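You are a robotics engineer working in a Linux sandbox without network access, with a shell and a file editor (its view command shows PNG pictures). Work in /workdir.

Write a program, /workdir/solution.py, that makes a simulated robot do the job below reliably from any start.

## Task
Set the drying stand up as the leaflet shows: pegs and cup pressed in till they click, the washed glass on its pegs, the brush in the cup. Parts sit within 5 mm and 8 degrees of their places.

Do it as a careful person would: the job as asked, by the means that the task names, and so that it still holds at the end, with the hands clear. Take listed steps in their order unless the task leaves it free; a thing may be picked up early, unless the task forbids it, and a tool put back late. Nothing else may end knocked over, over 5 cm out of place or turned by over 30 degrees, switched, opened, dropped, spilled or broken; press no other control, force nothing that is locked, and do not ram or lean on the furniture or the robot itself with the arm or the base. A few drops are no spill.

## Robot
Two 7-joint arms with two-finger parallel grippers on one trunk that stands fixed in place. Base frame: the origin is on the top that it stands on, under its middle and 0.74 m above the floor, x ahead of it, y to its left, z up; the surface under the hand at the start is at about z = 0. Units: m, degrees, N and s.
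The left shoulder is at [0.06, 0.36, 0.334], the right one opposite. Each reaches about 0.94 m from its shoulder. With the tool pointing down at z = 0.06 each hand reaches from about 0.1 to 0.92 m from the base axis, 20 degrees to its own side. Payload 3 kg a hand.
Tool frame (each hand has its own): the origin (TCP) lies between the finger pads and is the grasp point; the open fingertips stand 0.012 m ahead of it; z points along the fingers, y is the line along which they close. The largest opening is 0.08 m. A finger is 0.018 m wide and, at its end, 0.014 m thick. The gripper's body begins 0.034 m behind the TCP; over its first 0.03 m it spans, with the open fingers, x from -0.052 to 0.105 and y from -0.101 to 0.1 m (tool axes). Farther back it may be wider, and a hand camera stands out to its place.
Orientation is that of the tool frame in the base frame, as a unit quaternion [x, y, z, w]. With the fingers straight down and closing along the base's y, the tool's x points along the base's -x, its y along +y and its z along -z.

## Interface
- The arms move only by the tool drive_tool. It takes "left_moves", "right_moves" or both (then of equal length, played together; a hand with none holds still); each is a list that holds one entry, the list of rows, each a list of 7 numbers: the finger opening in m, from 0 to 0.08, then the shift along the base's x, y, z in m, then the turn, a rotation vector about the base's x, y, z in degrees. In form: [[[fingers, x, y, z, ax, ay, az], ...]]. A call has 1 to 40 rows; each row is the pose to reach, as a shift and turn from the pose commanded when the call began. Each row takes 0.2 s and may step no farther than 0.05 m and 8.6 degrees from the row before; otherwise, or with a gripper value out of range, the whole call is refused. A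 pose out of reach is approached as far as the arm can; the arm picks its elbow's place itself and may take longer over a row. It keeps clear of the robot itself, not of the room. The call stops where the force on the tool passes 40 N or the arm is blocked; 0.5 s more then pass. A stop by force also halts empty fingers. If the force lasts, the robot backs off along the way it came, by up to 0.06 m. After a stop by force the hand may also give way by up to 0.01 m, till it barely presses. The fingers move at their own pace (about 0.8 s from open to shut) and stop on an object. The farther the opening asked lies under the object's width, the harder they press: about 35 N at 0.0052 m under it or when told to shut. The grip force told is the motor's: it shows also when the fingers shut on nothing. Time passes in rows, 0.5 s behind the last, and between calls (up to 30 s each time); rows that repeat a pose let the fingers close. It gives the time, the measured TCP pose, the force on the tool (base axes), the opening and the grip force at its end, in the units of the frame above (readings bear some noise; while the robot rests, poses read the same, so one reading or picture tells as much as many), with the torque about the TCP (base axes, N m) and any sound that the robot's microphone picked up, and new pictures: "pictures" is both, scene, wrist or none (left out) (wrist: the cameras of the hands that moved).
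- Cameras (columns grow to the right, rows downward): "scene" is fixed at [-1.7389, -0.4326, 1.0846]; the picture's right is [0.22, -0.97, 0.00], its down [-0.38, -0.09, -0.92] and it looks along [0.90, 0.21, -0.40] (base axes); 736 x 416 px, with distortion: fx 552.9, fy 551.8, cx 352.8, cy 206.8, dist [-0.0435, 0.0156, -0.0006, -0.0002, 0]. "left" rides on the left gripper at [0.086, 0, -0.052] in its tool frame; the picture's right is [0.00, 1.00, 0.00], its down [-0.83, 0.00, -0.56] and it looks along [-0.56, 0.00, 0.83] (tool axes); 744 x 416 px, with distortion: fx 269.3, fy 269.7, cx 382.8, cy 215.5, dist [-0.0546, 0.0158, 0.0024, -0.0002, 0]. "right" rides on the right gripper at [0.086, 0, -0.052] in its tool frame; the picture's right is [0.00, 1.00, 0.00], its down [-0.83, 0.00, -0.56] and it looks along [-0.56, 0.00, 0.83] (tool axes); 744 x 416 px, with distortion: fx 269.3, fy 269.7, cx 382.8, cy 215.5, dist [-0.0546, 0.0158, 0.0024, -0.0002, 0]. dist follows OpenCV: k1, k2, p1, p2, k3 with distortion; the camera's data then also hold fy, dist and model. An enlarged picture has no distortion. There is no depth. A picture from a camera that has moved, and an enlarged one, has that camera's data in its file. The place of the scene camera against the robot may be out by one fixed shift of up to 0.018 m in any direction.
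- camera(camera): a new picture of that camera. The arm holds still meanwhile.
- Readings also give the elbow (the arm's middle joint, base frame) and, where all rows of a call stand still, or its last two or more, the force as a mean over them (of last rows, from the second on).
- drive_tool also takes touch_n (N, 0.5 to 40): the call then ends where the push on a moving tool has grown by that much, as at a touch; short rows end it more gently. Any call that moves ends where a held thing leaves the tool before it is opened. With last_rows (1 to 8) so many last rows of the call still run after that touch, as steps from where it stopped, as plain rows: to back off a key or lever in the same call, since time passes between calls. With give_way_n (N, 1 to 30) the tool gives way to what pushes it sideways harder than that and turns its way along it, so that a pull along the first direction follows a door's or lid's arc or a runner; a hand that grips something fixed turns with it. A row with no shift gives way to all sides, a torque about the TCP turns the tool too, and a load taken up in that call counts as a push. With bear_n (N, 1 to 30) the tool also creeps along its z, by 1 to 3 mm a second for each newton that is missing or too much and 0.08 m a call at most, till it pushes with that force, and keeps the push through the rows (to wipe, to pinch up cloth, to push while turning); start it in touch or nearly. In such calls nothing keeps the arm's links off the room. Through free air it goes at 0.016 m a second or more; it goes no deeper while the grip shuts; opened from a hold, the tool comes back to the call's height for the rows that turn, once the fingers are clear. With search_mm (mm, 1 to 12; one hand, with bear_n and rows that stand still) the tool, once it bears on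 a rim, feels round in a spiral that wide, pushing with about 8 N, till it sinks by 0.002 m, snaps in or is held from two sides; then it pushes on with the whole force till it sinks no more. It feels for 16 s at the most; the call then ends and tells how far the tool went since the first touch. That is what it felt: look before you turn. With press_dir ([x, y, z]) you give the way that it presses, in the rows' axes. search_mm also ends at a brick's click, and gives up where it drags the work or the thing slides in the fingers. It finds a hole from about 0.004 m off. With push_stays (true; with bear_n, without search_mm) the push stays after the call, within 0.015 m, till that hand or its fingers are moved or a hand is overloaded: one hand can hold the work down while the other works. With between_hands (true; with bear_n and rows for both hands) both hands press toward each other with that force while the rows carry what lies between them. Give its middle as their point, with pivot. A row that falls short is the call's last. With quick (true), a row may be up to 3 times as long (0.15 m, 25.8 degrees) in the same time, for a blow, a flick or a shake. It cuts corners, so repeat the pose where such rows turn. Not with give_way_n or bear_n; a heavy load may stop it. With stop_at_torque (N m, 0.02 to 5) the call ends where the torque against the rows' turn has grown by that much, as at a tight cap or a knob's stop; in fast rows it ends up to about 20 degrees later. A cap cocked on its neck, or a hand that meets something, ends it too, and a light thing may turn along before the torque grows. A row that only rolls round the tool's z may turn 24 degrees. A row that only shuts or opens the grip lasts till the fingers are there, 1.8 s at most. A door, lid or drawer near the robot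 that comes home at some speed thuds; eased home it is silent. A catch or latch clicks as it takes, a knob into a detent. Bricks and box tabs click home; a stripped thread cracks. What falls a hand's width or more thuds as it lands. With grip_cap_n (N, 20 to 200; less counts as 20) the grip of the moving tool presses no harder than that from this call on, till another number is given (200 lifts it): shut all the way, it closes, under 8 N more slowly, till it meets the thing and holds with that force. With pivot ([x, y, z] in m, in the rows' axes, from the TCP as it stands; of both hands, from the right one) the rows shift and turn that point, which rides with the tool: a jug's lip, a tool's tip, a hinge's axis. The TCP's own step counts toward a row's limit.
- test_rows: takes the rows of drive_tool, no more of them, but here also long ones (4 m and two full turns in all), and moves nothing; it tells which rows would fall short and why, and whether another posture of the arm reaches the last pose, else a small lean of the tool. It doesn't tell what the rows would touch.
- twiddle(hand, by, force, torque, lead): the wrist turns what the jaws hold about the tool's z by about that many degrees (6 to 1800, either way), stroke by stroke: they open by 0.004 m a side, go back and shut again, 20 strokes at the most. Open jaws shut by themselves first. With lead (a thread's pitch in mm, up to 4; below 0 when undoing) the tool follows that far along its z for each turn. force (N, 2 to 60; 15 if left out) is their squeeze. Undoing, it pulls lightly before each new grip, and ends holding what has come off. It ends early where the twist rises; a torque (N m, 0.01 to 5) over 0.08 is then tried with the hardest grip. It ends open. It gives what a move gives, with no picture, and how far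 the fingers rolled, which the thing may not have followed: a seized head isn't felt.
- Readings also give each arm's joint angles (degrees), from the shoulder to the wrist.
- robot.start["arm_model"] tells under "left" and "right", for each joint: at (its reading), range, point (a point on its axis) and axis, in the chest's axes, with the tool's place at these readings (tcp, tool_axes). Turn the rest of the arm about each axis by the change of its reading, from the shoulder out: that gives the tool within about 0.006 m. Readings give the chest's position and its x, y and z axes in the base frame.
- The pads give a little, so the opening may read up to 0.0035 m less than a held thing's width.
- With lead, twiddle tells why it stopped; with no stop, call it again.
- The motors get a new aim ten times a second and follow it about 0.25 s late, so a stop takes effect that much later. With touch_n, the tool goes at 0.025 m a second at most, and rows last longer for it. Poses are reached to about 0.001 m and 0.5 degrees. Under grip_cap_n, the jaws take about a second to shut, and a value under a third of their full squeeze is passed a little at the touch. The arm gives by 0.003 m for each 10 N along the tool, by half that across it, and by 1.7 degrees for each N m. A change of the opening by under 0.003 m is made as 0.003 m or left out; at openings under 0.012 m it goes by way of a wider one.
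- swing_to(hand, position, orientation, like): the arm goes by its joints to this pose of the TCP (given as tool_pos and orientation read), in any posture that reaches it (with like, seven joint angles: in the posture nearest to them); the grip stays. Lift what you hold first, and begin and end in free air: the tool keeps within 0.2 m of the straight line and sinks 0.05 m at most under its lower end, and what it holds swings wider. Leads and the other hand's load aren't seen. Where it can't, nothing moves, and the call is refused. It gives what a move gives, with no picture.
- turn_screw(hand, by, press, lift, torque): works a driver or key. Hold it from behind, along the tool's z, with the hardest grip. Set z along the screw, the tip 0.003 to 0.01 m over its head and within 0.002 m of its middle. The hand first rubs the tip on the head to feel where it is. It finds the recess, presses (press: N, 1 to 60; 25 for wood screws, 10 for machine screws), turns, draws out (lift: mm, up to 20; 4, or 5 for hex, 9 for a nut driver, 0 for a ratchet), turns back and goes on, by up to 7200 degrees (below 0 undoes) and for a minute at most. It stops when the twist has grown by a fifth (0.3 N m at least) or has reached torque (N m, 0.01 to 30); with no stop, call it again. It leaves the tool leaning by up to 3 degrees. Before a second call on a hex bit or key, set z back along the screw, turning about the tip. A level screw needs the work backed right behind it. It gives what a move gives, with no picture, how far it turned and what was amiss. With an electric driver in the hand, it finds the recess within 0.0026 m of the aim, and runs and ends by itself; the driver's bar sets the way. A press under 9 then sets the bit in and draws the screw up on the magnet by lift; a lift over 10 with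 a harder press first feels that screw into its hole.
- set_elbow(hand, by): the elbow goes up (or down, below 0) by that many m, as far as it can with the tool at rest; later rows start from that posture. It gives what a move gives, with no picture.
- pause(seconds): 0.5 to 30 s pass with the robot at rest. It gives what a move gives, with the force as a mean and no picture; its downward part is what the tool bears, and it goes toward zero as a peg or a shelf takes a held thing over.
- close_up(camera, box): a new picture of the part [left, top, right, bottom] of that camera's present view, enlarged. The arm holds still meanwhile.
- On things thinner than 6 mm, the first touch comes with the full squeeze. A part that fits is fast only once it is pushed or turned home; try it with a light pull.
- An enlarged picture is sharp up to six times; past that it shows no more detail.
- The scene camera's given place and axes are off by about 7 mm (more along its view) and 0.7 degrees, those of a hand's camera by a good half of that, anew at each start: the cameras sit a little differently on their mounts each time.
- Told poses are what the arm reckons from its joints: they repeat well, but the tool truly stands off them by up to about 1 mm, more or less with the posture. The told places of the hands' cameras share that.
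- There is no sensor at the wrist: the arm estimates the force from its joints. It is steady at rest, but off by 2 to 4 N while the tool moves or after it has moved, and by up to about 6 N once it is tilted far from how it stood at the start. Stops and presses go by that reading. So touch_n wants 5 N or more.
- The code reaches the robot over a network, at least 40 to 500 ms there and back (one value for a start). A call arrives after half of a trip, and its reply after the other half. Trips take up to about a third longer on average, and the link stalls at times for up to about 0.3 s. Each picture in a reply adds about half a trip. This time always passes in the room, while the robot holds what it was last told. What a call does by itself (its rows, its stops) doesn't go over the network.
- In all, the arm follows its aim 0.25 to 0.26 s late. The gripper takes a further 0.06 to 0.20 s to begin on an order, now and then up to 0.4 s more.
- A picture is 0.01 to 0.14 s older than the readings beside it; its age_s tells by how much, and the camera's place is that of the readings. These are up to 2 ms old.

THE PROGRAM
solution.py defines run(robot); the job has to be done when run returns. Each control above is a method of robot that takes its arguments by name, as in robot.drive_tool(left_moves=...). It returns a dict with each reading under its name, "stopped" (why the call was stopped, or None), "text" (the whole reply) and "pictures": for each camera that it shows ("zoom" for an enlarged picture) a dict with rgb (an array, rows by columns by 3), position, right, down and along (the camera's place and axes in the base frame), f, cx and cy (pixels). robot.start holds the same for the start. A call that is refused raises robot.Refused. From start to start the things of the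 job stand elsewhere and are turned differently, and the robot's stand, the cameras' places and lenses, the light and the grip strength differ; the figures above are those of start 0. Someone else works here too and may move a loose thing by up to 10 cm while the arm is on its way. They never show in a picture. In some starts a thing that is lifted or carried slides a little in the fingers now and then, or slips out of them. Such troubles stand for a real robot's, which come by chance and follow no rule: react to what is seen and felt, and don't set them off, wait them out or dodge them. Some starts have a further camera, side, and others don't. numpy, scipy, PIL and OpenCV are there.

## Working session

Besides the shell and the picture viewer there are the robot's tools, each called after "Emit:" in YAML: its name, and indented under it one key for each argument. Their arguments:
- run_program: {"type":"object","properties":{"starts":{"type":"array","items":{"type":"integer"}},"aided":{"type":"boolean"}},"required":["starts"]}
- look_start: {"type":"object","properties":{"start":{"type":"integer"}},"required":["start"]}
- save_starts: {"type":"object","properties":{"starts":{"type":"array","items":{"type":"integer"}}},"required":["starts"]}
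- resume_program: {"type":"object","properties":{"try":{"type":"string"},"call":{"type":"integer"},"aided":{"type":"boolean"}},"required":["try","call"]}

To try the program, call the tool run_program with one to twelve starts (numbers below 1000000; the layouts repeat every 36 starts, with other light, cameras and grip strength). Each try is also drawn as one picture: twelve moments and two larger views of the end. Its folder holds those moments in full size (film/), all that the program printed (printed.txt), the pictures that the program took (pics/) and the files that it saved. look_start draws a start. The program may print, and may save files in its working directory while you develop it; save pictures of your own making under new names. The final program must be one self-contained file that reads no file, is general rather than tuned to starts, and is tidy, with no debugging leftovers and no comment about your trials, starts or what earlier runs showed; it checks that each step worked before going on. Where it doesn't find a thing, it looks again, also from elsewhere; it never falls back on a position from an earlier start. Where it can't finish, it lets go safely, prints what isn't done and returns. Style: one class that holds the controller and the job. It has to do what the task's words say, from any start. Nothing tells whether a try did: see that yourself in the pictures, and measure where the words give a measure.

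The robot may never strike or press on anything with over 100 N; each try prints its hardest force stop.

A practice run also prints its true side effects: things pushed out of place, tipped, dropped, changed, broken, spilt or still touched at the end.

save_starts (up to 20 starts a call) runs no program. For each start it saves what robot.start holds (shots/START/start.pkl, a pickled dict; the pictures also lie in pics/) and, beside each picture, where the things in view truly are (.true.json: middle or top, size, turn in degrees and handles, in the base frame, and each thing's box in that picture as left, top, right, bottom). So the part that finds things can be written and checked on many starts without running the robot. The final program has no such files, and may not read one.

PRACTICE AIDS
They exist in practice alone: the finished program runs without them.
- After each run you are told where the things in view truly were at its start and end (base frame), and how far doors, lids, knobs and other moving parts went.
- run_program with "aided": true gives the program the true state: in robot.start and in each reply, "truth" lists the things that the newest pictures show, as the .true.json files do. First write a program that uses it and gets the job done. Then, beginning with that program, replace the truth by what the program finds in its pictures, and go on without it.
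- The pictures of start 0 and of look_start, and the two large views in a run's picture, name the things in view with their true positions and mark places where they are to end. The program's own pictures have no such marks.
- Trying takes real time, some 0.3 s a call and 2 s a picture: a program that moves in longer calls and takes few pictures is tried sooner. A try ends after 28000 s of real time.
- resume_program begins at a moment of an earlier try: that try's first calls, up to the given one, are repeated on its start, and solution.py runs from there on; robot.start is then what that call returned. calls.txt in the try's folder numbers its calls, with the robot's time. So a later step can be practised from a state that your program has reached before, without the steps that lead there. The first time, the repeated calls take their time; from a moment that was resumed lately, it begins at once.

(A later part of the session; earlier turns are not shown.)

```bash
cd /workdir && ls && cat src/a_head.py src/b_const.py src/c_geom.py
```

```text
ex1.py
ex2.py
ex3.py
ex4.py
ex5.py
kin.py
layouts.png
lib.py
mont.py
o0.txt
o1.txt
offl.py
pics
runs
shots
solution.py
src
start0
t_plan.py
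tab.py
tab.txt
tab2.py
v.png
v2.png
"""Sets up the drying stand: pegs and cup clicked in, glass on the pegs, brush in the cup.

Every part is a solid of revolution.  The hand cameras find it by fitting its outline, a
planner picks a grip that serves both for taking it and for putting it in upright, and each
arm move is checked first against a model of the arms, the room and the other parts.
Lengths are in metres, angles in degrees.
"""
from types import SimpleNamespace as Record

import cv2
import numpy as np
from scipy.ndimage import map_coordinates
from scipy.optimize import least_squares
from scipy.spatial import cKDTree
from scipy.spatial.transform import Rotation

HANDS = ("left", "right")
UP = np.array([0.0, 0.0, 1.0])

# The workplace, in the stand's frame: origin on the table under the middle of the base.
BOARD_TOP, BASE_TOP = 0.011, 0.031
BOARD = ((-0.15, -0.36, -0.1), (0.37, 0.36, BOARD_TOP))
BASE = ((-0.07, -0.115, -0.1), (0.07, 0.115, BASE_TOP))
NEXT_TABLE = ((-0.3, 0.72, -0.1), (0.5, 2.0, 0.3))
LEAFLET_FOOT, LEAFLET_LEAN, LEAFLET_HALF, LEAFLET_TOP = 0.168, 35.0, 0.212, 0.278
BACK_WALL, SIDE_WALL = 0.39, -0.64
SOCKETS = np.array([(x, y, BASE_TOP) for x in (0.034, -0.034) for y in (0.075, 0.0, -0.075)])
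RING_RADIUS = 0.0085
HOLDERS = [(x, y, 0.0115, 0.026) for x in (-0.08, 0.02, 0.12) for y in (0.19, 0.29)]
BRUSH_HOLDER = (-0.08, -0.19, 0.0135, 0.041)


def kind(outline, grips, glass=False):
    """A kind of part: its (height, radius) outline and its (height, width) grip places, in mm."""
    outline = np.array(outline) / 1000
    return Record(outline=outline, length=outline[-1, 0], glass=glass, grips=np.array(grips) / 1000)


PEG_FOOT = [(0, 4), (1, 5), (12, 5), (12, 18), (13, 19), (21, 19), (22, 18), (22, 3.5)]
KINDS = {
    "long peg": kind(PEG_FOOT + [(93, 3.5), (95, 1)], [(42, 7), (50, 7), (60, 7)]),
    "short peg": kind(PEG_FOOT + [(57, 3.5), (59, 1)], [(41, 7), (47, 7)]),
    "cup": kind([(0, 4), (1, 5), (12, 5), (12, 13.3), (59, 13.3)], [(38, 26.6), (48, 26.6)]),
    "brush": kind([(0, 7), (75, 7), (75, 1.2), (90, 1.2), (90, 6), (128, 6)], [(62, 14)]),
    "green glass": kind([(0, 12.5), (22, 12.5), (22, 8), (92, 8)], [(45, 16), (62, 16), (78, 16)], True),
    "blue glass": kind([(0, 16), (6, 16), (6, 11.5), (68, 11.5), (68, 9.5), (86, 9.5)], [(40, 23), (55, 23), (80, 19)], True),
    "orange glass": kind([(0, 15), (18, 15), (18, 11.5), (28, 11.5), (28, 7), (48, 7)], [(42, 14)], True),
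    "purple glass": kind([(0, 12.5), (28, 12.5), (28, 7), (50, 7)], [(43, 14)], True),
    "pink glass": kind([(0, 17.5), (12, 17.5), (12, 12.5), (25, 12.5), (25, 7), (45, 7)], [(39, 14)], True),
}

# The arm: modified Denavit-Hartenberg links (a, d, alpha), and how readings map to their angles.
LINKS = ((0, 0.333, 0), (0, 0, -90), (0, 0.316, 90), (0.0825, 0, 90), (-0.0825, 0.384, -90),
         (0, 0, 90), (0.088, 0, 90))
TOOL_LENGTH, TOOL_TURN = 0.207, 135.0
ARM_FOOT = {"left": np.array([0.06, 0.36, 0.001]), "right": np.array([0.06, -0.36, 0.001])}
JOINT_SIGN = {"left": np.array([-1, 1, -1, -1, -1, -1, -1]), "right": np.array([1, 1, 1, -1, 1, -1, 1])}
JOINT_ZERO = np.array([0, 0, 0, 0, 0, 180, 45])
JOINT_LOW = np.array([-164, -99, -164, 6, -164, -33, -209])
JOINT_HIGH = np.array([164, 99, 164, 174, 164, 179, 119])
JOINT_EASY = np.array([0, 0, 0, 125, 0, 60, -45])
JOINT_WEIGHT = np.array([0.6, 0.6, 0.8, 0.5, 0.5, 0.5, 0.08])
PARKED = np.array([0, -25, 0, 118, 0, 87, 0])

# Balls that cover the links (link, x, y, z, radius), and those of the fixed bodies.
ARM_BALLS = np.array([
    (0, 0, 0, -0.17, 0.06), (0, 0, 0, -0.12, 0.06), (0, 0, -0.03, -0.06, 0.06), (0, 0, -0.03, 0, 0.06),
    (0, 0, -0.075, 0, 0.06), (1, 0, 0, 0.03, 0.06), (1, 0, 0, 0.075, 0.06), (1, 0, -0.06, 0.03, 0.06),
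    (1, 0, -0.12, 0, 0.06), (1, 0, -0.17, 0, 0.06), (2, 0, 0, -0.1, 0.06), (2, 0, 0, -0.06, 0.055),
    (2, 0.08, 0.06, 0, 0.055), (2, 0.08, 0.02, 0, 0.055), (3, 0, 0, 0.02, 0.055), (3, 0, 0, 0.06, 0.055),
    (3, -0.08, 0.06, 0, 0.055), (3, -0.08, 0.095, 0, 0.06), (4, 0, 0, -0.22, 0.06), (4, 0, 0.05, -0.18, 0.05),
    (4, 0, 0.08, -0.14, 0.035), (4, 0, 0.09, -0.08, 0.035), (4, 0, 0.075, 0, 0.055), (4, 0, 0.04, 0, 0.055),
    (5, 0, 0, 0.005, 0.052), (5, 0.088, 0.035, 0, 0.052), (5, 0.088, -0.01, 0, 0.052), (6, 0, 0, 0.07, 0.05)])
FOREARM = 18
HAND_BALLS = np.array([(0, y, -0.07, 0.04) for y in (-0.075, -0.025, 0.025, 0.075)] + [
    (0.093, 0, -0.065, 0.025), (-0.04, 0, -0.062, 0.025), (0, -0.045, -0.01, 0.025),
    (0, 0.045, -0.01, 0.025), (0, 0, -0.01, 0.025), (0, -0.065, -0.13, 0.03), (0, 0.065, -0.13, 0.03)])
FOOT_BALLS = np.array([(0, 0, 0.03, 0.075), (0, 0, 0.095, 0.068), (-0.075, 0, 0.045, 0.075),
                       (-0.02, 0.06, 0, 0.04), (-0.02, -0.06, 0, 0.04), (-0.1, 0.06, 0, 0.04), (-0.1, -0.06, 0, 0.04)])
MAST_BALLS = np.array([(0, 0, 0.02, 0.058), (0, 0, 0.065, 0.055), (0.05, 0, 0.1, 0.035), (-0.08, 0, 0.1, 0.04),
                       (-0.13, 0, 0.9, 0.08)] + [(0.011 - 0.21 * z, 0, z, 0.04) for z in np.arange(0.12, 0.85, 0.05)])

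# Boxes (low corner, high corner) that cover the hand in the tool frame, and the left finger's.
HAND_BOXES = np.array([
    ((-0.02, -0.101, -0.11), (0.02, 0.101, -0.034)), ((-0.052, -0.018, -0.082), (-0.02, 0.018, -0.044)),
    ((0.076, -0.022, -0.083), (0.108, 0.022, -0.048)), ((0.02, -0.008, -0.098), (0.08, 0.008, -0.068)),
    ((-0.032, -0.032, -0.11), (0.032, 0.032, -0.09)), ((-0.044, -0.044, -0.16), (0.044, 0.044, -0.106)),
    ((-0.022, -0.1, -0.15), (0.022, 0.1, -0.11))])
FINGER_BOXES = np.array([((-0.009, 0, -0.006), (0.009, 0.014, 0.012)),
                         ((-0.0105, 0.002, -0.034), (0.0105, 0.026, -0.006))])
PAD_MIDDLE = 0.003
OPEN = 0.08
CAMERA_AT = np.array([0.086, 0.0, -0.052])
CAMERA_LEAN = 34.3


def unit(v):
    return v / np.maximum(np.linalg.norm(v, axis=-1, keepdims=True), 1e-12)


def angle(a, b):
    return np.degrees(np.arccos(np.clip(np.sum(unit(a) * unit(b), -1), -1, 1)))


def turn(axis, degrees):
    """Rotation matrices about coordinate axis 0, 1 or 2."""
    c, s = np.cos(np.radians(degrees)), np.sin(np.radians(degrees))
    i, j = (axis + 1) % 3, (axis + 2) % 3
    m = np.zeros(np.shape(c) + (3, 3))
    m[..., axis, axis] = 1
    m[..., i, i], m[..., i, j], m[..., j, i], m[..., j, j] = c, -s, s, c
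    return m


def frame(axes=np.eye(3), origin=(0, 0, 0)):
    pose = np.zeros(np.broadcast_shapes(np.shape(axes)[:-2], np.shape(origin)[:-1]) + (4, 4))
    pose[..., :3, :3], pose[..., :3, 3], pose[..., 3, 3] = axes, origin, 1
    return pose


def moved(pose, shift):
    return frame(pose[..., :3, :3], pose[..., :3, 3] + shift)


def into(pose, points):
    """Points given in a frame, expressed in that frame's parent."""
    return points @ np.swapaxes(pose[..., :3, :3], -1, -2) + pose[..., None, :3, 3]


def out_of(pose, points):
    return (points - pose[..., None, :3, 3]) @ pose[..., :3, :3]


def axis_frame(foot, axis):
    """A frame with z along the axis and y level."""
    axis = unit(np.asarray(axis, float))
    y = unit(np.cross(UP, axis)) if abs(axis[2]) < 0.9 else unit(np.cross(axis, (1.0, 0, 0)))
    return frame(np.column_stack([np.cross(y, axis), y, axis]), foot)


def pose_gap(a, b):
    """The shift and the rotation vector that take pose a to pose b."""
    return b[:3, 3] - a[:3, 3], Rotation.from_matrix(b[:3, :3] @ a[:3, :3].T).as_rotvec(degrees=True)


def box_distance(points, low, high):
    d = np.maximum(np.subtract(low, points), points - high)
    return np.linalg.norm(np.maximum(d, 0), axis=-1) + np.minimum(d.max(-1), 0)


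def ball_gap(a, a_radii, b, b_radii):
    """The least gap between two sets of balls, for each leading index."""
    square = (a * a).sum(-1)[..., None] + (b * b).sum(-1)[..., None, :] - 2 * a @ np.swapaxes(b, -1, -2)
    return (np.sqrt(np.maximum(square, 0)) - a_radii[:, None] - b_radii).min((-1, -2))


def surface_points(outline, spacing=0.007):
    """Points spread over a solid of revolution about z."""
    rings = []
    for a, b in zip(outline[:-1], outline[1:]):
        rings += list(np.linspace(a, b, max(1, round(np.linalg.norm(b - a) / spacing)), endpoint=False))
    points = []
    for z, r in rings + [outline[-1]]:
        t = np.linspace(0, 2 * np.pi, max(4, round(2 * np.pi * r / spacing)), endpoint=False)
        points.append(np.column_stack([r * np.cos(t), r * np.sin(t), np.full_like(t, z)]))
    return np.concatenate(points)


def hand_boxes(opening):
    left = FINGER_BOXES + (0, opening / 2, 0)
    return np.concatenate([HAND_BOXES, left, np.sort(left * (1, -1, 1), axis=1)])


def box_edge_points(boxes):
    share = np.array([(x, y, z) for x in (0, 1) for y in (0, 0.25, 0.5, 0.75, 1) for z in (0, 1)])
    return (boxes[:, None, 0] * (1 - share) + boxes[:, None, 1] * share).reshape(-1, 3)


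def link_frames(hand, joints):
    """The frames of the seven links and of the tool, for joint readings (..., 7)."""
    q = np.asarray(joints, float) * JOINT_SIGN[hand] + JOINT_ZERO
    pose, frames = frame(origin=ARM_FOOT[hand]), []
    for i, (a, d, alpha) in enumerate(LINKS):
        twist = turn(0, alpha)
        pose = pose @ frame(twist @ turn(2, q[..., i]), twist @ (a, 0, d))
        frames.append(pose)
    return np.stack(frames + [pose @ frame(turn(2, TOOL_TURN), (0, 0, TOOL_LENGTH))], -3)


def arm_balls(frames):
    """Middles of the balls that cover an arm and its hand, and their radii."""
    link = ARM_BALLS[:, 0].astype(int)
    arm = [into(frames[..., i, :, :], ARM_BALLS[link == i, 1:4]) for i in range(7)]
    balls = np.concatenate(arm + [into(frames[..., 7, :, :], HAND_BALLS[:, :3])], -2)
    return balls, np.r_[ARM_BALLS[:, 4], HAND_BALLS[:, 3]]


def joint_room(joints):
    return np.minimum(joints - JOINT_LOW, JOINT_HIGH - joints).min(-1)


def postures(hand, poses, step=8.0):
    """All joint readings that reach the tool poses, sampled over the last joint, and their pose index."""
    last = np.arange(JOINT_LOW[6] + 4, JOINT_HIGH[6] - 3, step) * JOINT_SIGN[hand][6] + JOINT_ZERO[6]
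    index, q7 = np.repeat(np.arange(len(poses)), len(last)), np.tile(last, len(poses))
    axes6 = poses[index, :3, :3] @ turn(2, -TOOL_TURN - q7) @ turn(0, -90)
    wrist = poses[index, :3, 3] - TOOL_LENGTH * poses[index, :3, 2] - LINKS[6][0] * axes6[:, :, 0]
    v = np.einsum("nij,ni->nj", axes6, ARM_FOOT[hand] + LINKS[0][1] * UP - wrist)
    upper, fore = complex(-LINKS[3][0], -LINKS[2][1]), complex(LINKS[4][0], LINKS[4][1])
    with np.errstate(invalid="ignore"):
        bend = np.arccos((abs(upper) ** 2 + abs(fore) ** 2 - (v * v).sum(1)) / (2 * abs(upper) * abs(fore)))
        q4 = bend + np.angle(upper) - np.angle(fore)
        v4 = upper * np.exp(-1j * q4) - fore
        roll = np.arcsin(v[:, 2] / v4.real)
    ok = np.isfinite(roll)
    index, q7, axes6, v, q4, v4, roll = (x[ok] for x in (index, q7, axes6, v, np.degrees(q4), v4, roll))
    found = []
    for q5 in (roll, np.pi - roll):
        q6 = np.degrees(np.arctan2(v4.imag, v4.real * np.cos(q5)) - np.arctan2(v[:, 1], v[:, 0]))
        q5 = np.degrees(q5)
        m = axes6 @ turn(2, -q6) @ turn(0, -90) @ turn(2, -q5) @ turn(0, 90) @ turn(2, -q4) @ turn(0, -90)
        for s in (1, -1):
            shoulder = np.degrees([np.arctan2(s * m[:, 1, 2], s * m[:, 0, 2]), s * np.arccos(np.clip(m[:, 2, 2], -1, 1)),
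                                   np.arctan2(s * m[:, 2, 1], -s * m[:, 2, 0])])
            found.append(np.column_stack([*shoulder, q4, q5, q6, q7]))
    joints = (np.concatenate(found) - JOINT_ZERO) * JOINT_SIGN[hand]
    joints = (joints - JOINT_LOW) % 360 + JOINT_LOW
    ok = joint_room(joints) > 3
    return joints[ok], np.tile(index, 4)[ok]


def straight_path(hand, joints, goal):
    """The joint readings along a straight tool move with the least joint motion, as the arm makes it."""
    joints = np.array(joints, float)
    start = link_frames(hand, joints)[7]
    shift, spin = pose_gap(start, goal)
    count = int(max(np.linalg.norm(shift) / 0.01, np.linalg.norm(spin) / 4)) + 1
    path = [joints]
    for t in np.arange(1, count + 1) / count:
        aim = frame(Rotation.from_rotvec(spin * t, degrees=True).as_matrix() @ start[:3, :3], start[:3, 3] + shift * t)
        for _ in range(3):
            frames = link_frames(hand, joints)
            axes = frames[:7, :3, 2] * JOINT_SIGN[hand][:, None]
            jacobian = np.hstack([np.cross(axes, frames[7, :3, 3] - frames[:7, :3, 3]), axes]).T
            miss, twist = pose_gap(frames[7], aim)
            error = np.r_[miss, np.radians(twist)]
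            joints = joints + np.degrees(jacobian.T @ np.linalg.solve(jacobian @ jacobian.T + 1e-5 * np.eye(6), error))
        if np.linalg.norm(error) > 1e-3 or np.abs(joints - path[-1]).max() > 15:
            return None
        path.append(joints)


def grip_frame(height, lean, depth=0.0):
    """The tool's pose in a part's frame: pads at that height, fingers leaning off its axis."""
    axes = turn(1, lean + 180)
    return frame(axes, np.multiply(height, UP) - (PAD_MIDDLE + depth) * axes[..., :, 2])
```

```bash
cd /workdir && cat src/e_class.py && cat ex5.py offl.py lib.py
```

```text
class DryingStand:
    """The controller of the two arms and the job that they do."""

    def __init__(self, robot):
        self.robot = robot
        self.now = robot.start
        self.stand = None
        self.parts = []
        self.held = dict.fromkeys(HANDS)
        self.opening = dict.fromkeys(HANDS, OPEN)
        self.mount = {hand: frame() for hand in HANDS}
        self.white = {hand: np.ones(3) for hand in HANDS}
        self.random = np.random.default_rng(0)

    # ----- Readings and moves -----

    def joints(self, hand):
        return np.array(self.now[hand + "_joint angles"], float)

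    def tool(self, hand):
        return frame(Rotation.from_quat(self.now[hand + "_orientation"]).as_matrix(), self.now[hand + "_tool_pos"])

    def drive(self, hand, goal=None, opening=None, step=0.03, rest=0, **options):
        """Moves the tool straight to the goal and tells why it was stopped, if it was."""
        shift, spin = pose_gap(self.tool(hand), goal) if goal is not None else (np.zeros(3), np.zeros(3))
        if opening is not None:
            self.opening[hand] = float(np.clip(opening, 0, OPEN))
        count = min(int(max(np.linalg.norm(shift) / step, np.linalg.norm(spin) / 7)) + 1, 40 - rest)
        shares = list(np.arange(1, count + 1) / count) + [1.0] * rest
        rows = [[self.opening[hand], *(np.r_[shift, spin] * share).tolist()] for share in shares]
        self.now = self.robot.drive_tool(**{hand + "_moves": [rows]}, **options)
        return self.now["stopped"]

    def swing(self, hand, joints):
        goal = link_frames(hand, joints)[7]
        self.now = self.robot.swing_to(
            hand=hand, position=goal[:3, 3].tolist(), like=joints.tolist(),
            orientation=Rotation.from_matrix(goal[:3, :3]).as_quat().tolist())
        if self.now["stopped"]:
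            raise RuntimeError(f"the {hand} arm was stopped: {self.now['stopped']}")

    def travel(self, hand, joints):
        """Takes the arm to these joint readings along a route that is free."""
        self.make_way(hand, joints)
        for _ in range(12):
            route = self.route(hand, self.joints(hand), joints)
            if route is None:
                raise RuntimeError(f"the {hand} arm has no free route")
            for corner in route:
                self.swing(hand, corner)
                if np.abs(self.joints(hand) - corner).max() > 6 and corner is not route[-1]:
                    break
            else:
                return
        raise RuntimeError(f"the {hand} arm does not follow its route")

    def make_way(self, hand, joints):
        """Parks the other arm unless it is parked."""
        other = HANDS[hand == "left"]
        if joints is not PARKED and np.abs(self.joints(other) - PARKED).max() > 8:
            self.travel(other, PARKED)

    # ----- Clearances -----

    def room_distance(self, points):
        """How far points are from the table, the board, the base, the leaflet and the walls."""
        if self.stand is None:
            return points[..., 2] - LEAFLET_TOP * (points[..., 0] > 0.48) - 0.14 * (points[..., 0] <= 0.48)
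        p = out_of(self.stand, points.reshape(-1, 3))
        x, y, z = p.T
        lean = np.radians(LEAFLET_LEAN)
        face = (LEAFLET_FOOT - x) * np.cos(lean) + (z - BOARD_TOP) * np.sin(lean)
        leaflet = np.max([face, np.abs(y) - LEAFLET_HALF, z - LEAFLET_TOP], 0)
        boxes = [box_distance(p, *box) for box in (BOARD, BASE, NEXT_TABLE)]
        return np.min([z, BACK_WALL - x, y - SIDE_WALL, leaflet, *boxes], 0).reshape(points.shape[:-1])

    def clutter(self, skip=None):
        """Points on the holders and on all parts that are not in a hand."""
        if self.stand is None:
            return np.full((1, 3), 10.0)
        points = [into(self.stand, surface_points(np.array([(BOARD_TOP + 0.005, r), (top, r)])) + (x, y, 0))
                  for x, y, r, top in HOLDERS + [BRUSH_HOLDER]]
        carried = [load.part for load in self.held.values() if load]
        for part in self.parts:
            if part is not skip and part.pose is not None and not any(part is p for p in carried):
                points.append(into(part.pose, surface_points(KINDS[part.name].outline)))
        return np.concatenate(points)

    def hand_clearance(self, poses, opening, skip=None):
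        """The least distance of the hand from the room and the parts, at each tool pose."""
        boxes = hand_boxes(opening)
        gap = np.minimum(self.room_distance(into(poses, box_edge_points(boxes))).min(-1), 0.04)
        points = self.clutter(skip)
        tree = cKDTree(points)
        for i in np.flatnonzero(gap > 0):
            near = tree.query_ball_point(poses[i, :3, 3] - 0.06 * poses[i, :3, 2], 0.15)
            if near:
                local = out_of(poses[i], points[near])
                gap[i] = min(gap[i], box_distance(local[:, None], boxes[:, 0], boxes[:, 1]).min())
        return gap

    def load_clearance(self, hand, poses):
        """The least distance of the held part from the room and the other parts."""
        load = self.held[hand]
        if not load:
            return np.full(len(poses), 0.04)
        points = into(poses @ load.pose, surface_points(KINDS[load.part.name].outline, 0.012))
        return np.minimum(self.room_distance(points), cKDTree(self.clutter()).query(points)[0]).min(-1)

    def arm_slack(self, hand, joints, other_joints=PARKED):
        """How much more than needed the arm keeps off the room, the parts and the robot itself."""
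        other = HANDS[hand == "left"]
        balls, radii = arm_balls(link_frames(hand, joints))
        links = len(ARM_BALLS)
        arm = balls[:, 8:links]
        room = np.minimum(self.room_distance(arm), cKDTree(self.clutter()).query(arm)[0]) - radii[8:links]
        other_balls, other_radii = arm_balls(link_frames(other, other_joints))
        fixed = np.concatenate([MAST_BALLS] + [FOOT_BALLS + np.r_[ARM_FOOT[h], 0] for h in HANDS])
        return np.min([
            room.min(-1) - 0.022,
            ball_gap(balls[:, 8:], radii[8:], fixed[:, :3], fixed[:, 3]) - 0.012,
            ball_gap(balls[:, 8:], radii[8:], other_balls, other_radii) - 0.02,
            ball_gap(balls[:, FOREARM + 2:], radii[FOREARM + 2:], balls[:, :10], radii[:10]) - 0.012,
            ball_gap(balls[:, links:], radii[links:], balls[:, 14:FOREARM + 3], radii[14:FOREARM + 3]) - 0.005], 0)

    # ----- Planning -----

    def route(self, hand, start, goal):
        """The corners of a free route in joint space, cut into swings that stay near a straight line."""
        other = self.joints(HANDS[hand == "left"])

        def slack(joints):
            poses = link_frames(hand, joints)[:, 7]
            near = np.minimum(self.hand_clearance(poses, self.opening[hand]), self.load_clearance(hand, poses))
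            return np.minimum(self.arm_slack(hand, joints, other), near - 0.025)

        def line(a, b):
            return np.linspace(a, b, int(np.abs((b - a) * (1, 1, 1, 1, 0.6, 0.6, 0.3)).max() / 2) + 2)

        ends = np.minimum(slack(np.array([start, goal])) - 0.002, 0)

        def free(a, b):
            path = line(a, b)
            need = np.minimum(*[np.minimum(end + 0.0005 * np.abs(path - q).max(1), 0) for end, q in zip(ends, (start, goal))])
            return all((slack(path[i::4]) >= need[i::4]).all() for i in range(min(4, len(path))))

        def swings(a, b):
            tips = link_frames(hand, line(a, b))[:, 7, :3, 3]
            stray = np.linalg.norm(tips - np.linspace(tips[0], tips[-1], len(tips)), axis=1).max()
            if stray < 0.12 and tips[:, 2].min() > min(tips[0, 2], tips[-1, 2]) - 0.025 and np.abs(b - a).max() < 150:
                return [b]
            return swings(a, (a + b) / 2) + swings((a + b) / 2, b)

        def raised(joints, height):
            path = straight_path(hand, joints, moved(link_frames(hand, joints)[7], height * UP))
            return joints if path is None or joint_room(path[-1]) < 3 else path[-1]

        def corners():
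            yield []
            for height in (0.05, 0.11, 0.2):
                a, b = raised(start, height), raised(goal, height)
                yield from ([a], [b], [a, b])
            for count in range(150):
                a, b = raised(start, 0.1 * (count % 3)), raised(goal, 0.1 * (count % 3))
                middle = (a + b) / 2 + (PARKED - (a + b) / 2) * self.random.random() * (1, 1, 1, 1, 1, 1, 0)
                middle = np.clip(middle + self.random.normal(0, 3 + count / 3, 7), JOINT_LOW + 5, JOINT_HIGH - 5)
                if slack(middle[None])[0] > 0:
                    yield [a, middle, b] if count % 3 else [middle]

        for via in corners():
            points = [start, *via, goal]
            legs = [leg for leg in zip(points[:-1], points[1:]) if np.abs(leg[1] - leg[0]).max() > 0.3]
            if all(free(a, b) for a, b in legs):
                return [corner for a, b in legs for corner in swings(a, b)]
        return None

    def reach(self, hand, poses, near=None):
        """For each tool pose the best posture that is free, and its cost; infinite where there is none."""
        cost, best = np.full(len(poses), np.inf), np.zeros((len(poses), 7))
        joints, index = postures(hand, poses)
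        if len(joints):
            slack = self.arm_slack(hand, joints)
            strain = (((joints - JOINT_EASY) / 90) ** 2 @ JOINT_WEIGHT + (np.maximum(18 - joint_room(joints), 0) / 10) ** 2
                      + (np.maximum(0.03 - slack, 0) / 0.02) ** 2)
            if near is not None:
                strain += np.abs(joints - near) @ (1, 1, 1, 1, 0.7, 0.7, 0.4) / 150
            for i in np.argsort(-strain):
                if slack[i] > 0:
                    cost[index[i]], best[index[i]] = strain[i], joints[i]
        return cost, best

    def way_down(self, hand, joints, height, opening, skip):
        """The posture that far above a pose from which the hand comes straight down to it, if that way is free."""
        path = straight_path(hand, joints, moved(link_frames(hand, joints)[7], height * UP))
        if path is None or joint_room(path).min() < 3 or self.arm_slack(hand, path).min() < -0.002:
            return None
        return path[-1] if self.hand_clearance(link_frames(hand, path)[:, 7], opening, skip).min() > 0.002 else None

    @staticmethod
    def grips(name):
        """The grips of a kind of part at which neither fingers nor hand meet the rest of it."""
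        points = surface_points(KINDS[name].outline, 0.003)
        found = []
        for height, width in KINDS[name].grips:
            wider = np.hypot(points[:, 0], points[:, 1]) > width / 2 + 0.0003
            boxes = hand_boxes(width)
            for lean in range(-100, 101, 10):
                for depth in (0.0, 0.003):
                    pose = grip_frame(height, lean, depth)
                    gaps = box_distance(out_of(pose, points)[:, None], boxes[:, 0], boxes[:, 1])
                    if gaps[:, :len(HAND_BOXES)].min() > 0.004 and gaps[wider].min(initial=1) > 0.0015:
                        cost = (abs(lean) / 70) ** 2 + depth / 0.006 + (height - KINDS[name].grips[0, 0]) / 0.05
                        found.append(Record(pose=pose, width=width, lean=lean, cost=cost))
        return found

    def stances(self, hand, part, part_pose, grips, rolls, spare):
        """The cost and posture of each grip (rows) at each roll about the part's axis (columns)."""
        poses = part_pose @ frame(turn(2, rolls))[None] @ np.array([grip.pose for grip in grips])[:, None]
        cost, joints = np.full(poses.shape[:2], np.inf), np.zeros(poses.shape[:2] + (7,))
        gap = np.full(cost.shape, -1.0)
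        usable = (np.abs(poses[..., 2, 1]) < 0.55) & (poses[..., 2, 2] < -0.15)
        for width in {grip.width for grip in grips}:
            chosen = usable & np.array([[grip.width == width] for grip in grips])
            if chosen.any():
                gap[chosen] = self.hand_clearance(poses[chosen], width + spare, part)
        chosen = gap > 0.0025
        cost[chosen], joints[chosen] = self.reach(hand, poses[chosen])
        cost += (np.maximum(0.008 - gap, 0) / 0.004) ** 2 + (poses[..., 2, 1] / 0.3) ** 2
        return cost, joints

    def plan(self, part, goal, rise, hands=HANDS):
        """The best hand, grip and postures to take a part where it is and to put it at the goal pose."""
        grips, rolls = self.grips(part.name), np.arange(0, 360, 15.0)
        offers = []
        for hand in hands:
            take_cost, take = self.stances(hand, part, part.pose, grips, rolls, 0.016)
            able = np.flatnonzero(np.isfinite(take_cost).any(1))
            if len(able):
                put_cost, put = self.stances(hand, part, goal, [grips[g] for g in able], rolls, 0.016)
                for row, g in enumerate(able):
                    offers += [(grips[g].cost + take_cost[g, i] + put_cost[row, j], hand, grips[g], take[g, i], put[row, j])
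                               for i in np.argsort(take_cost[g])[:3] for j in np.argsort(put_cost[row])[:3]]
        for cost, hand, grip, take, put in sorted(offers, key=lambda offer: offer[0])[:30]:
            if np.isfinite(cost):
                over_take = self.way_down(hand, take, 0.06, grip.width + 0.016, part)
                over_put = self.way_down(hand, put, rise, grip.width + 0.016, part)
                if over_take is not None and over_put is not None:
                    return Record(cost=cost, hand=hand, grip=grip, take=take, put=put, over_take=over_take, over_put=over_put)
        return None

import pickle,time
NM={'long white peg':'long peg','short yellow peg':'short peg','black brush cup':'cup','red stem brush':'brush'}
def kname(n): return NM.get(n) or (n.split()[0]+' glass' if 'glass' in n else None)
CAM=frame(turn(1,-CAMERA_LEAN)@turn(2,90),CAMERA_AT)
def aim(J,hand,target,dist,yaws,slants=(0,),sides=(0,)):
    y,s,a=[g.ravel() for g in np.meshgrid(yaws,slants,sides)]
    axes=turn(2,a)@turn(1,s)@turn(2,y-a)@turn(1,180)@turn(2,90)
    poses=frame(axes,target-dist*axes[:,:,2])@np.linalg.inv(CAM)
    cost,q=J.reach(hand,poses,J.joints(hand));cost+=(s/15)**2+np.where(J.hand_clearance(poses,0.08)>0.025,0,np.inf)
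    return cost.min(),q[cost.argmin()]
def run(robot):
    J=DryingStand(robot);D=[];t0=time.time()
    def shot(hand,tag,box=None):
        o=robot.close_up(camera=hand,box=box) if box else robot.camera(camera=hand)
        p=o['pictures']['zoom' if box else hand];D.append(dict(tag=tag,hand=hand,pic=p,truth=o['truth'],tool=J.tool(hand),joints=J.joints(hand),opening=J.opening[hand]))
        for t in o['truth']: T[(t['name'],tuple(t['centre']))]=t
        return p
    T={(t['name'],tuple(t['centre'])):t for t in robot.start['truth']}
    J.travel('right',PARKED);J.travel('left',PARKED)
    J.travel('left',aim(J,'left',np.array([0.32,0,0.03]),0.42,[0])[1]);shot('left','first')
    c=[t for t in T.values() if 'board' in t['name']][0]['centre'];J.stand=frame(origin=(c[0]-0.11,c[1],0));S=J.stand[:3,3]
    for hand,sg in (('left',1),('right',-1)):
        for k,(x,y,yaw) in enumerate(((0.05,0.27,0),(-0.12,0.2,-40))):
            c,q=aim(J,hand,S+(x,y*sg,0),0.36,np.array([-20,0,20])+yaw*sg,(0,8,16),np.arange(0,360,45));J.travel(hand,q);shot(hand,'survey%d'%k)
        J.parts=[Record(name=kname(t['name']),pose=frame(origin=np.array(t['centre'])-UP*KINDS[kname(t['name'])].length/2)) for t in T.values() if kname(t['name']) and t['tilt']<10]
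        for k,(yaw,sl) in enumerate(((-80,20),(0,0),(80,20))):
            c,q=aim(J,hand,S+(0,0,0.031),0.23,[yaw*sg],[-sl],[yaw*sg])
            if np.isfinite(c):
                J.travel(hand,q);shot(hand,'cal%d'%k)
                if k==1: shot(hand,'calz',[232,131,532,299])
    todo=[t for t in T.values() if 'long' in t['name'] or 'cup' in t['name']]+[t for t in T.values() if 'glass' in t['name'] and t['tilt']>5]
    for t in todo[-4:]:
        c,q,hand=min([(*aim(J,h,np.array(t['centre']),0.22,np.arange(0,360,30),(0,12,24),np.arange(0,360,60)),h) for h in HANDS],key=lambda x:x[0])
        if np.isfinite(c): J.travel(hand,q);shot(hand,'close')
    rng=np.random.default_rng(int(robot.start['left_tool_pos'][0]*1e4))
    L=[t for t in T.values() if kname(t['name']) and 'peg' not in t['name']]+[t for t in todo if 'long' in t['name']][:1]+[t for t in T.values() if 'short' in t['name']][:1]
    for t in L:
        X=np.array(t['centre']);up=t['tilt']<10
        c,q,hand=min([(*aim(J,h,X,0.2 if t['size'][2]>0.07 else 0.17,np.arange(0,360,15),(50,55) if up else (25,35),np.arange(0,360,15)),h) for h in HANDS],key=lambda x:x[0])
        if np.isfinite(c):
            J.travel(hand,q);r=max(36,t['size'][2]*0.6/0.2*269);shot(hand,'zoom '+kname(t['name']),[int(383-r*1.79),int(215-r),int(383+r*1.79),int(215+r)])
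    pickle.dump(dict(views=D,stand=J.stand,truth=list(T.values())),open('data.pkl','wb'));print('real',time.time()-t0,time.process_time())
import json,glob,pickle,time,sys
exec(''.join(open(f).read() for f in sorted(glob.glob('/workdir/src/[a-h]_*.py'))))
np.set_printoptions(precision=3,suppress=True,linewidth=200)
NM={'long white peg':'long peg','short yellow peg':'short peg','black brush cup':'cup','red stem brush':'brush'}
def kname(n): return NM.get(n) or (n.split()[0]+' glass' if 'glass' in n else None)
def things(s):
    th={}
    for f in glob.glob(f'/workdir/shots/{s%36}/pics/*.true.json'):
        for t in json.load(open(f))['things']: th[(t['name'],tuple(t['centre']))]=t
    return list(th.values())
def tpose(t,sign=-1):
    az=np.radians(t['yaw']+90*sign);tl=np.radians(t['tilt']);a=np.array([np.cos(az)*np.sin(tl),np.sin(az)*np.sin(tl),np.cos(tl)])
    return axis_frame(np.array(t['centre'])-a*KINDS[kname(t['name'])].length/2,a)
def fake(s):
    st=pickle.load(open(f'/workdir/shots/{s}/start.pkl','rb'))
    J=DryingStand(Record(start=st));th=things(s)
    c=[t for t in th if 'board' in t['name']][0]['centre'];J.stand=frame(origin=(c[0]-0.11,c[1],0))
    J.parts=[Record(name=kname(t['name']),pose=tpose(t,1 if 20<t['tilt']<50 else -1),done=False) for t in th if kname(t['name'])]
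    return J
import numpy as np, pickle
from scipy.spatial.transform import Rotation as Rot
from PIL import Image
DOWN=np.array([[-1.,0,0],[0,1,0],[0,0,-1]])
def Rz(d): return Rot.from_euler('z',d,degrees=True).as_matrix()
def Ry(d): return Rot.from_euler('y',d,degrees=True).as_matrix()
def Rx(d): return Rot.from_euler('x',d,degrees=True).as_matrix()
class Bot:
    def __init__(s,robot):
        s.r=robot; s.last=robot.start; s.n=0
        s.p={h:np.array(s.last[h+'_tool_pos']) for h in('left','right')}
        s.R={h:Rot.from_quat(s.last[h+'_orientation']).as_matrix() for h in('left','right')}
        s.w={h:s.last[h+'_gripper_width'] for h in('left','right')}
    def rows(s,h,p,R,w,step=0.045,ang=8):
        dp=np.array(p)-s.p[h]; rv=Rot.from_matrix(R@s.R[h].T).as_rotvec(degrees=True)
        n=int(max(1,np.ceil(np.linalg.norm(dp)/step),np.ceil(np.linalg.norm(rv)/ang)))
        return [[float(w),*map(float,dp*i/n),*map(float,rv*i/n)] for i in range(1,n+1)]
    def go(s,h,p=None,R=None,w=None,step=0.045,ang=8,hold=0,**kw):
        p=s.p[h] if p is None else np.array(p,float); R=s.R[h] if R is None else R; w=s.w[h] if w is None else w
        rows=s.rows(h,p,R,w,step,ang); rows+= [rows[-1]]*hold
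        o=s.r.drive_tool(**{h+'_moves':[rows]},**kw); s.last=o; s.w[h]=w
        pm=np.array(o[h+'_tool_pos']);Rm=Rot.from_quat(o[h+'_orientation']).as_matrix()
        print(h,'go',np.round(p,4),'got',pm,'angerr',round(Rot.from_matrix(Rm@R.T).magnitude()*57.3,2),o['stopped'],o[h+'_joint angles'],'F',o[h+'_ft_force'],'w',o[h+'_gripper_width'])
        if o['stopped'] or np.linalg.norm(pm-p)>0.004: s.p[h]=pm; s.R[h]=Rm; print(o['text'])
        else: s.p[h]=p; s.R[h]=R
        return o
    def shot(s,cam,name,box=None):
        o=s.r.close_up(camera=cam,box=box) if box else s.r.camera(camera=cam)
        pic=o['pictures']['zoom' if box else cam]
        pickle.dump((pic,o.get('truth')),open(name+'.pkl','wb')); Image.fromarray(pic['rgb']).save(name+'.png')
        return o
CAMP=np.array([0.086,0,-0.052]); CAMA=np.array([-0.5639,0,0.8259])
def project(pic,X):
    X=np.atleast_2d(X)-pic['position']
    z=X@pic['along']; x=X@pic['right']/z; y=X@pic['down']/z
    if pic.get('dist') is not None:
        k1,k2,p1,p2,k3=pic['dist']; r2=x*x+y*y; g=1+k1*r2+k2*r2**2+k3*r2**3
        x,y=x*g+2*p1*x*y+p2*(r2+2*x*x), y*g+p1*(r2+2*y*y)+2*p2*x*y
    return np.stack([pic['cx']+pic['f']*x,pic['cy']+pic.get('fy',pic['f'])*y],-1)
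def look_pose(target,dist,pitch=34,yaw=0):
    R=Rz(yaw)@Ry(pitch)@DOWN
    c=np.array(target)-dist*(R@CAMA)
    return c-R@CAMP,R
def zoom_at(b,h,pic,X,half,name):
    uv=project(pic,X)[0]; d=(np.array(X)-pic['position'])@pic['along']; r=half*pic['f']/d
    r=max(r,35)
    box=[uv[0]-r*744/416,uv[1]-r,uv[0]+r*744/416,uv[1]+r]
    box=[int(max(0,box[0])),int(max(0,box[1])),int(min(744,box[2])),int(min(416,box[3]))]
    o=b.shot(h,name,box); print(name,box,o['text'])
```

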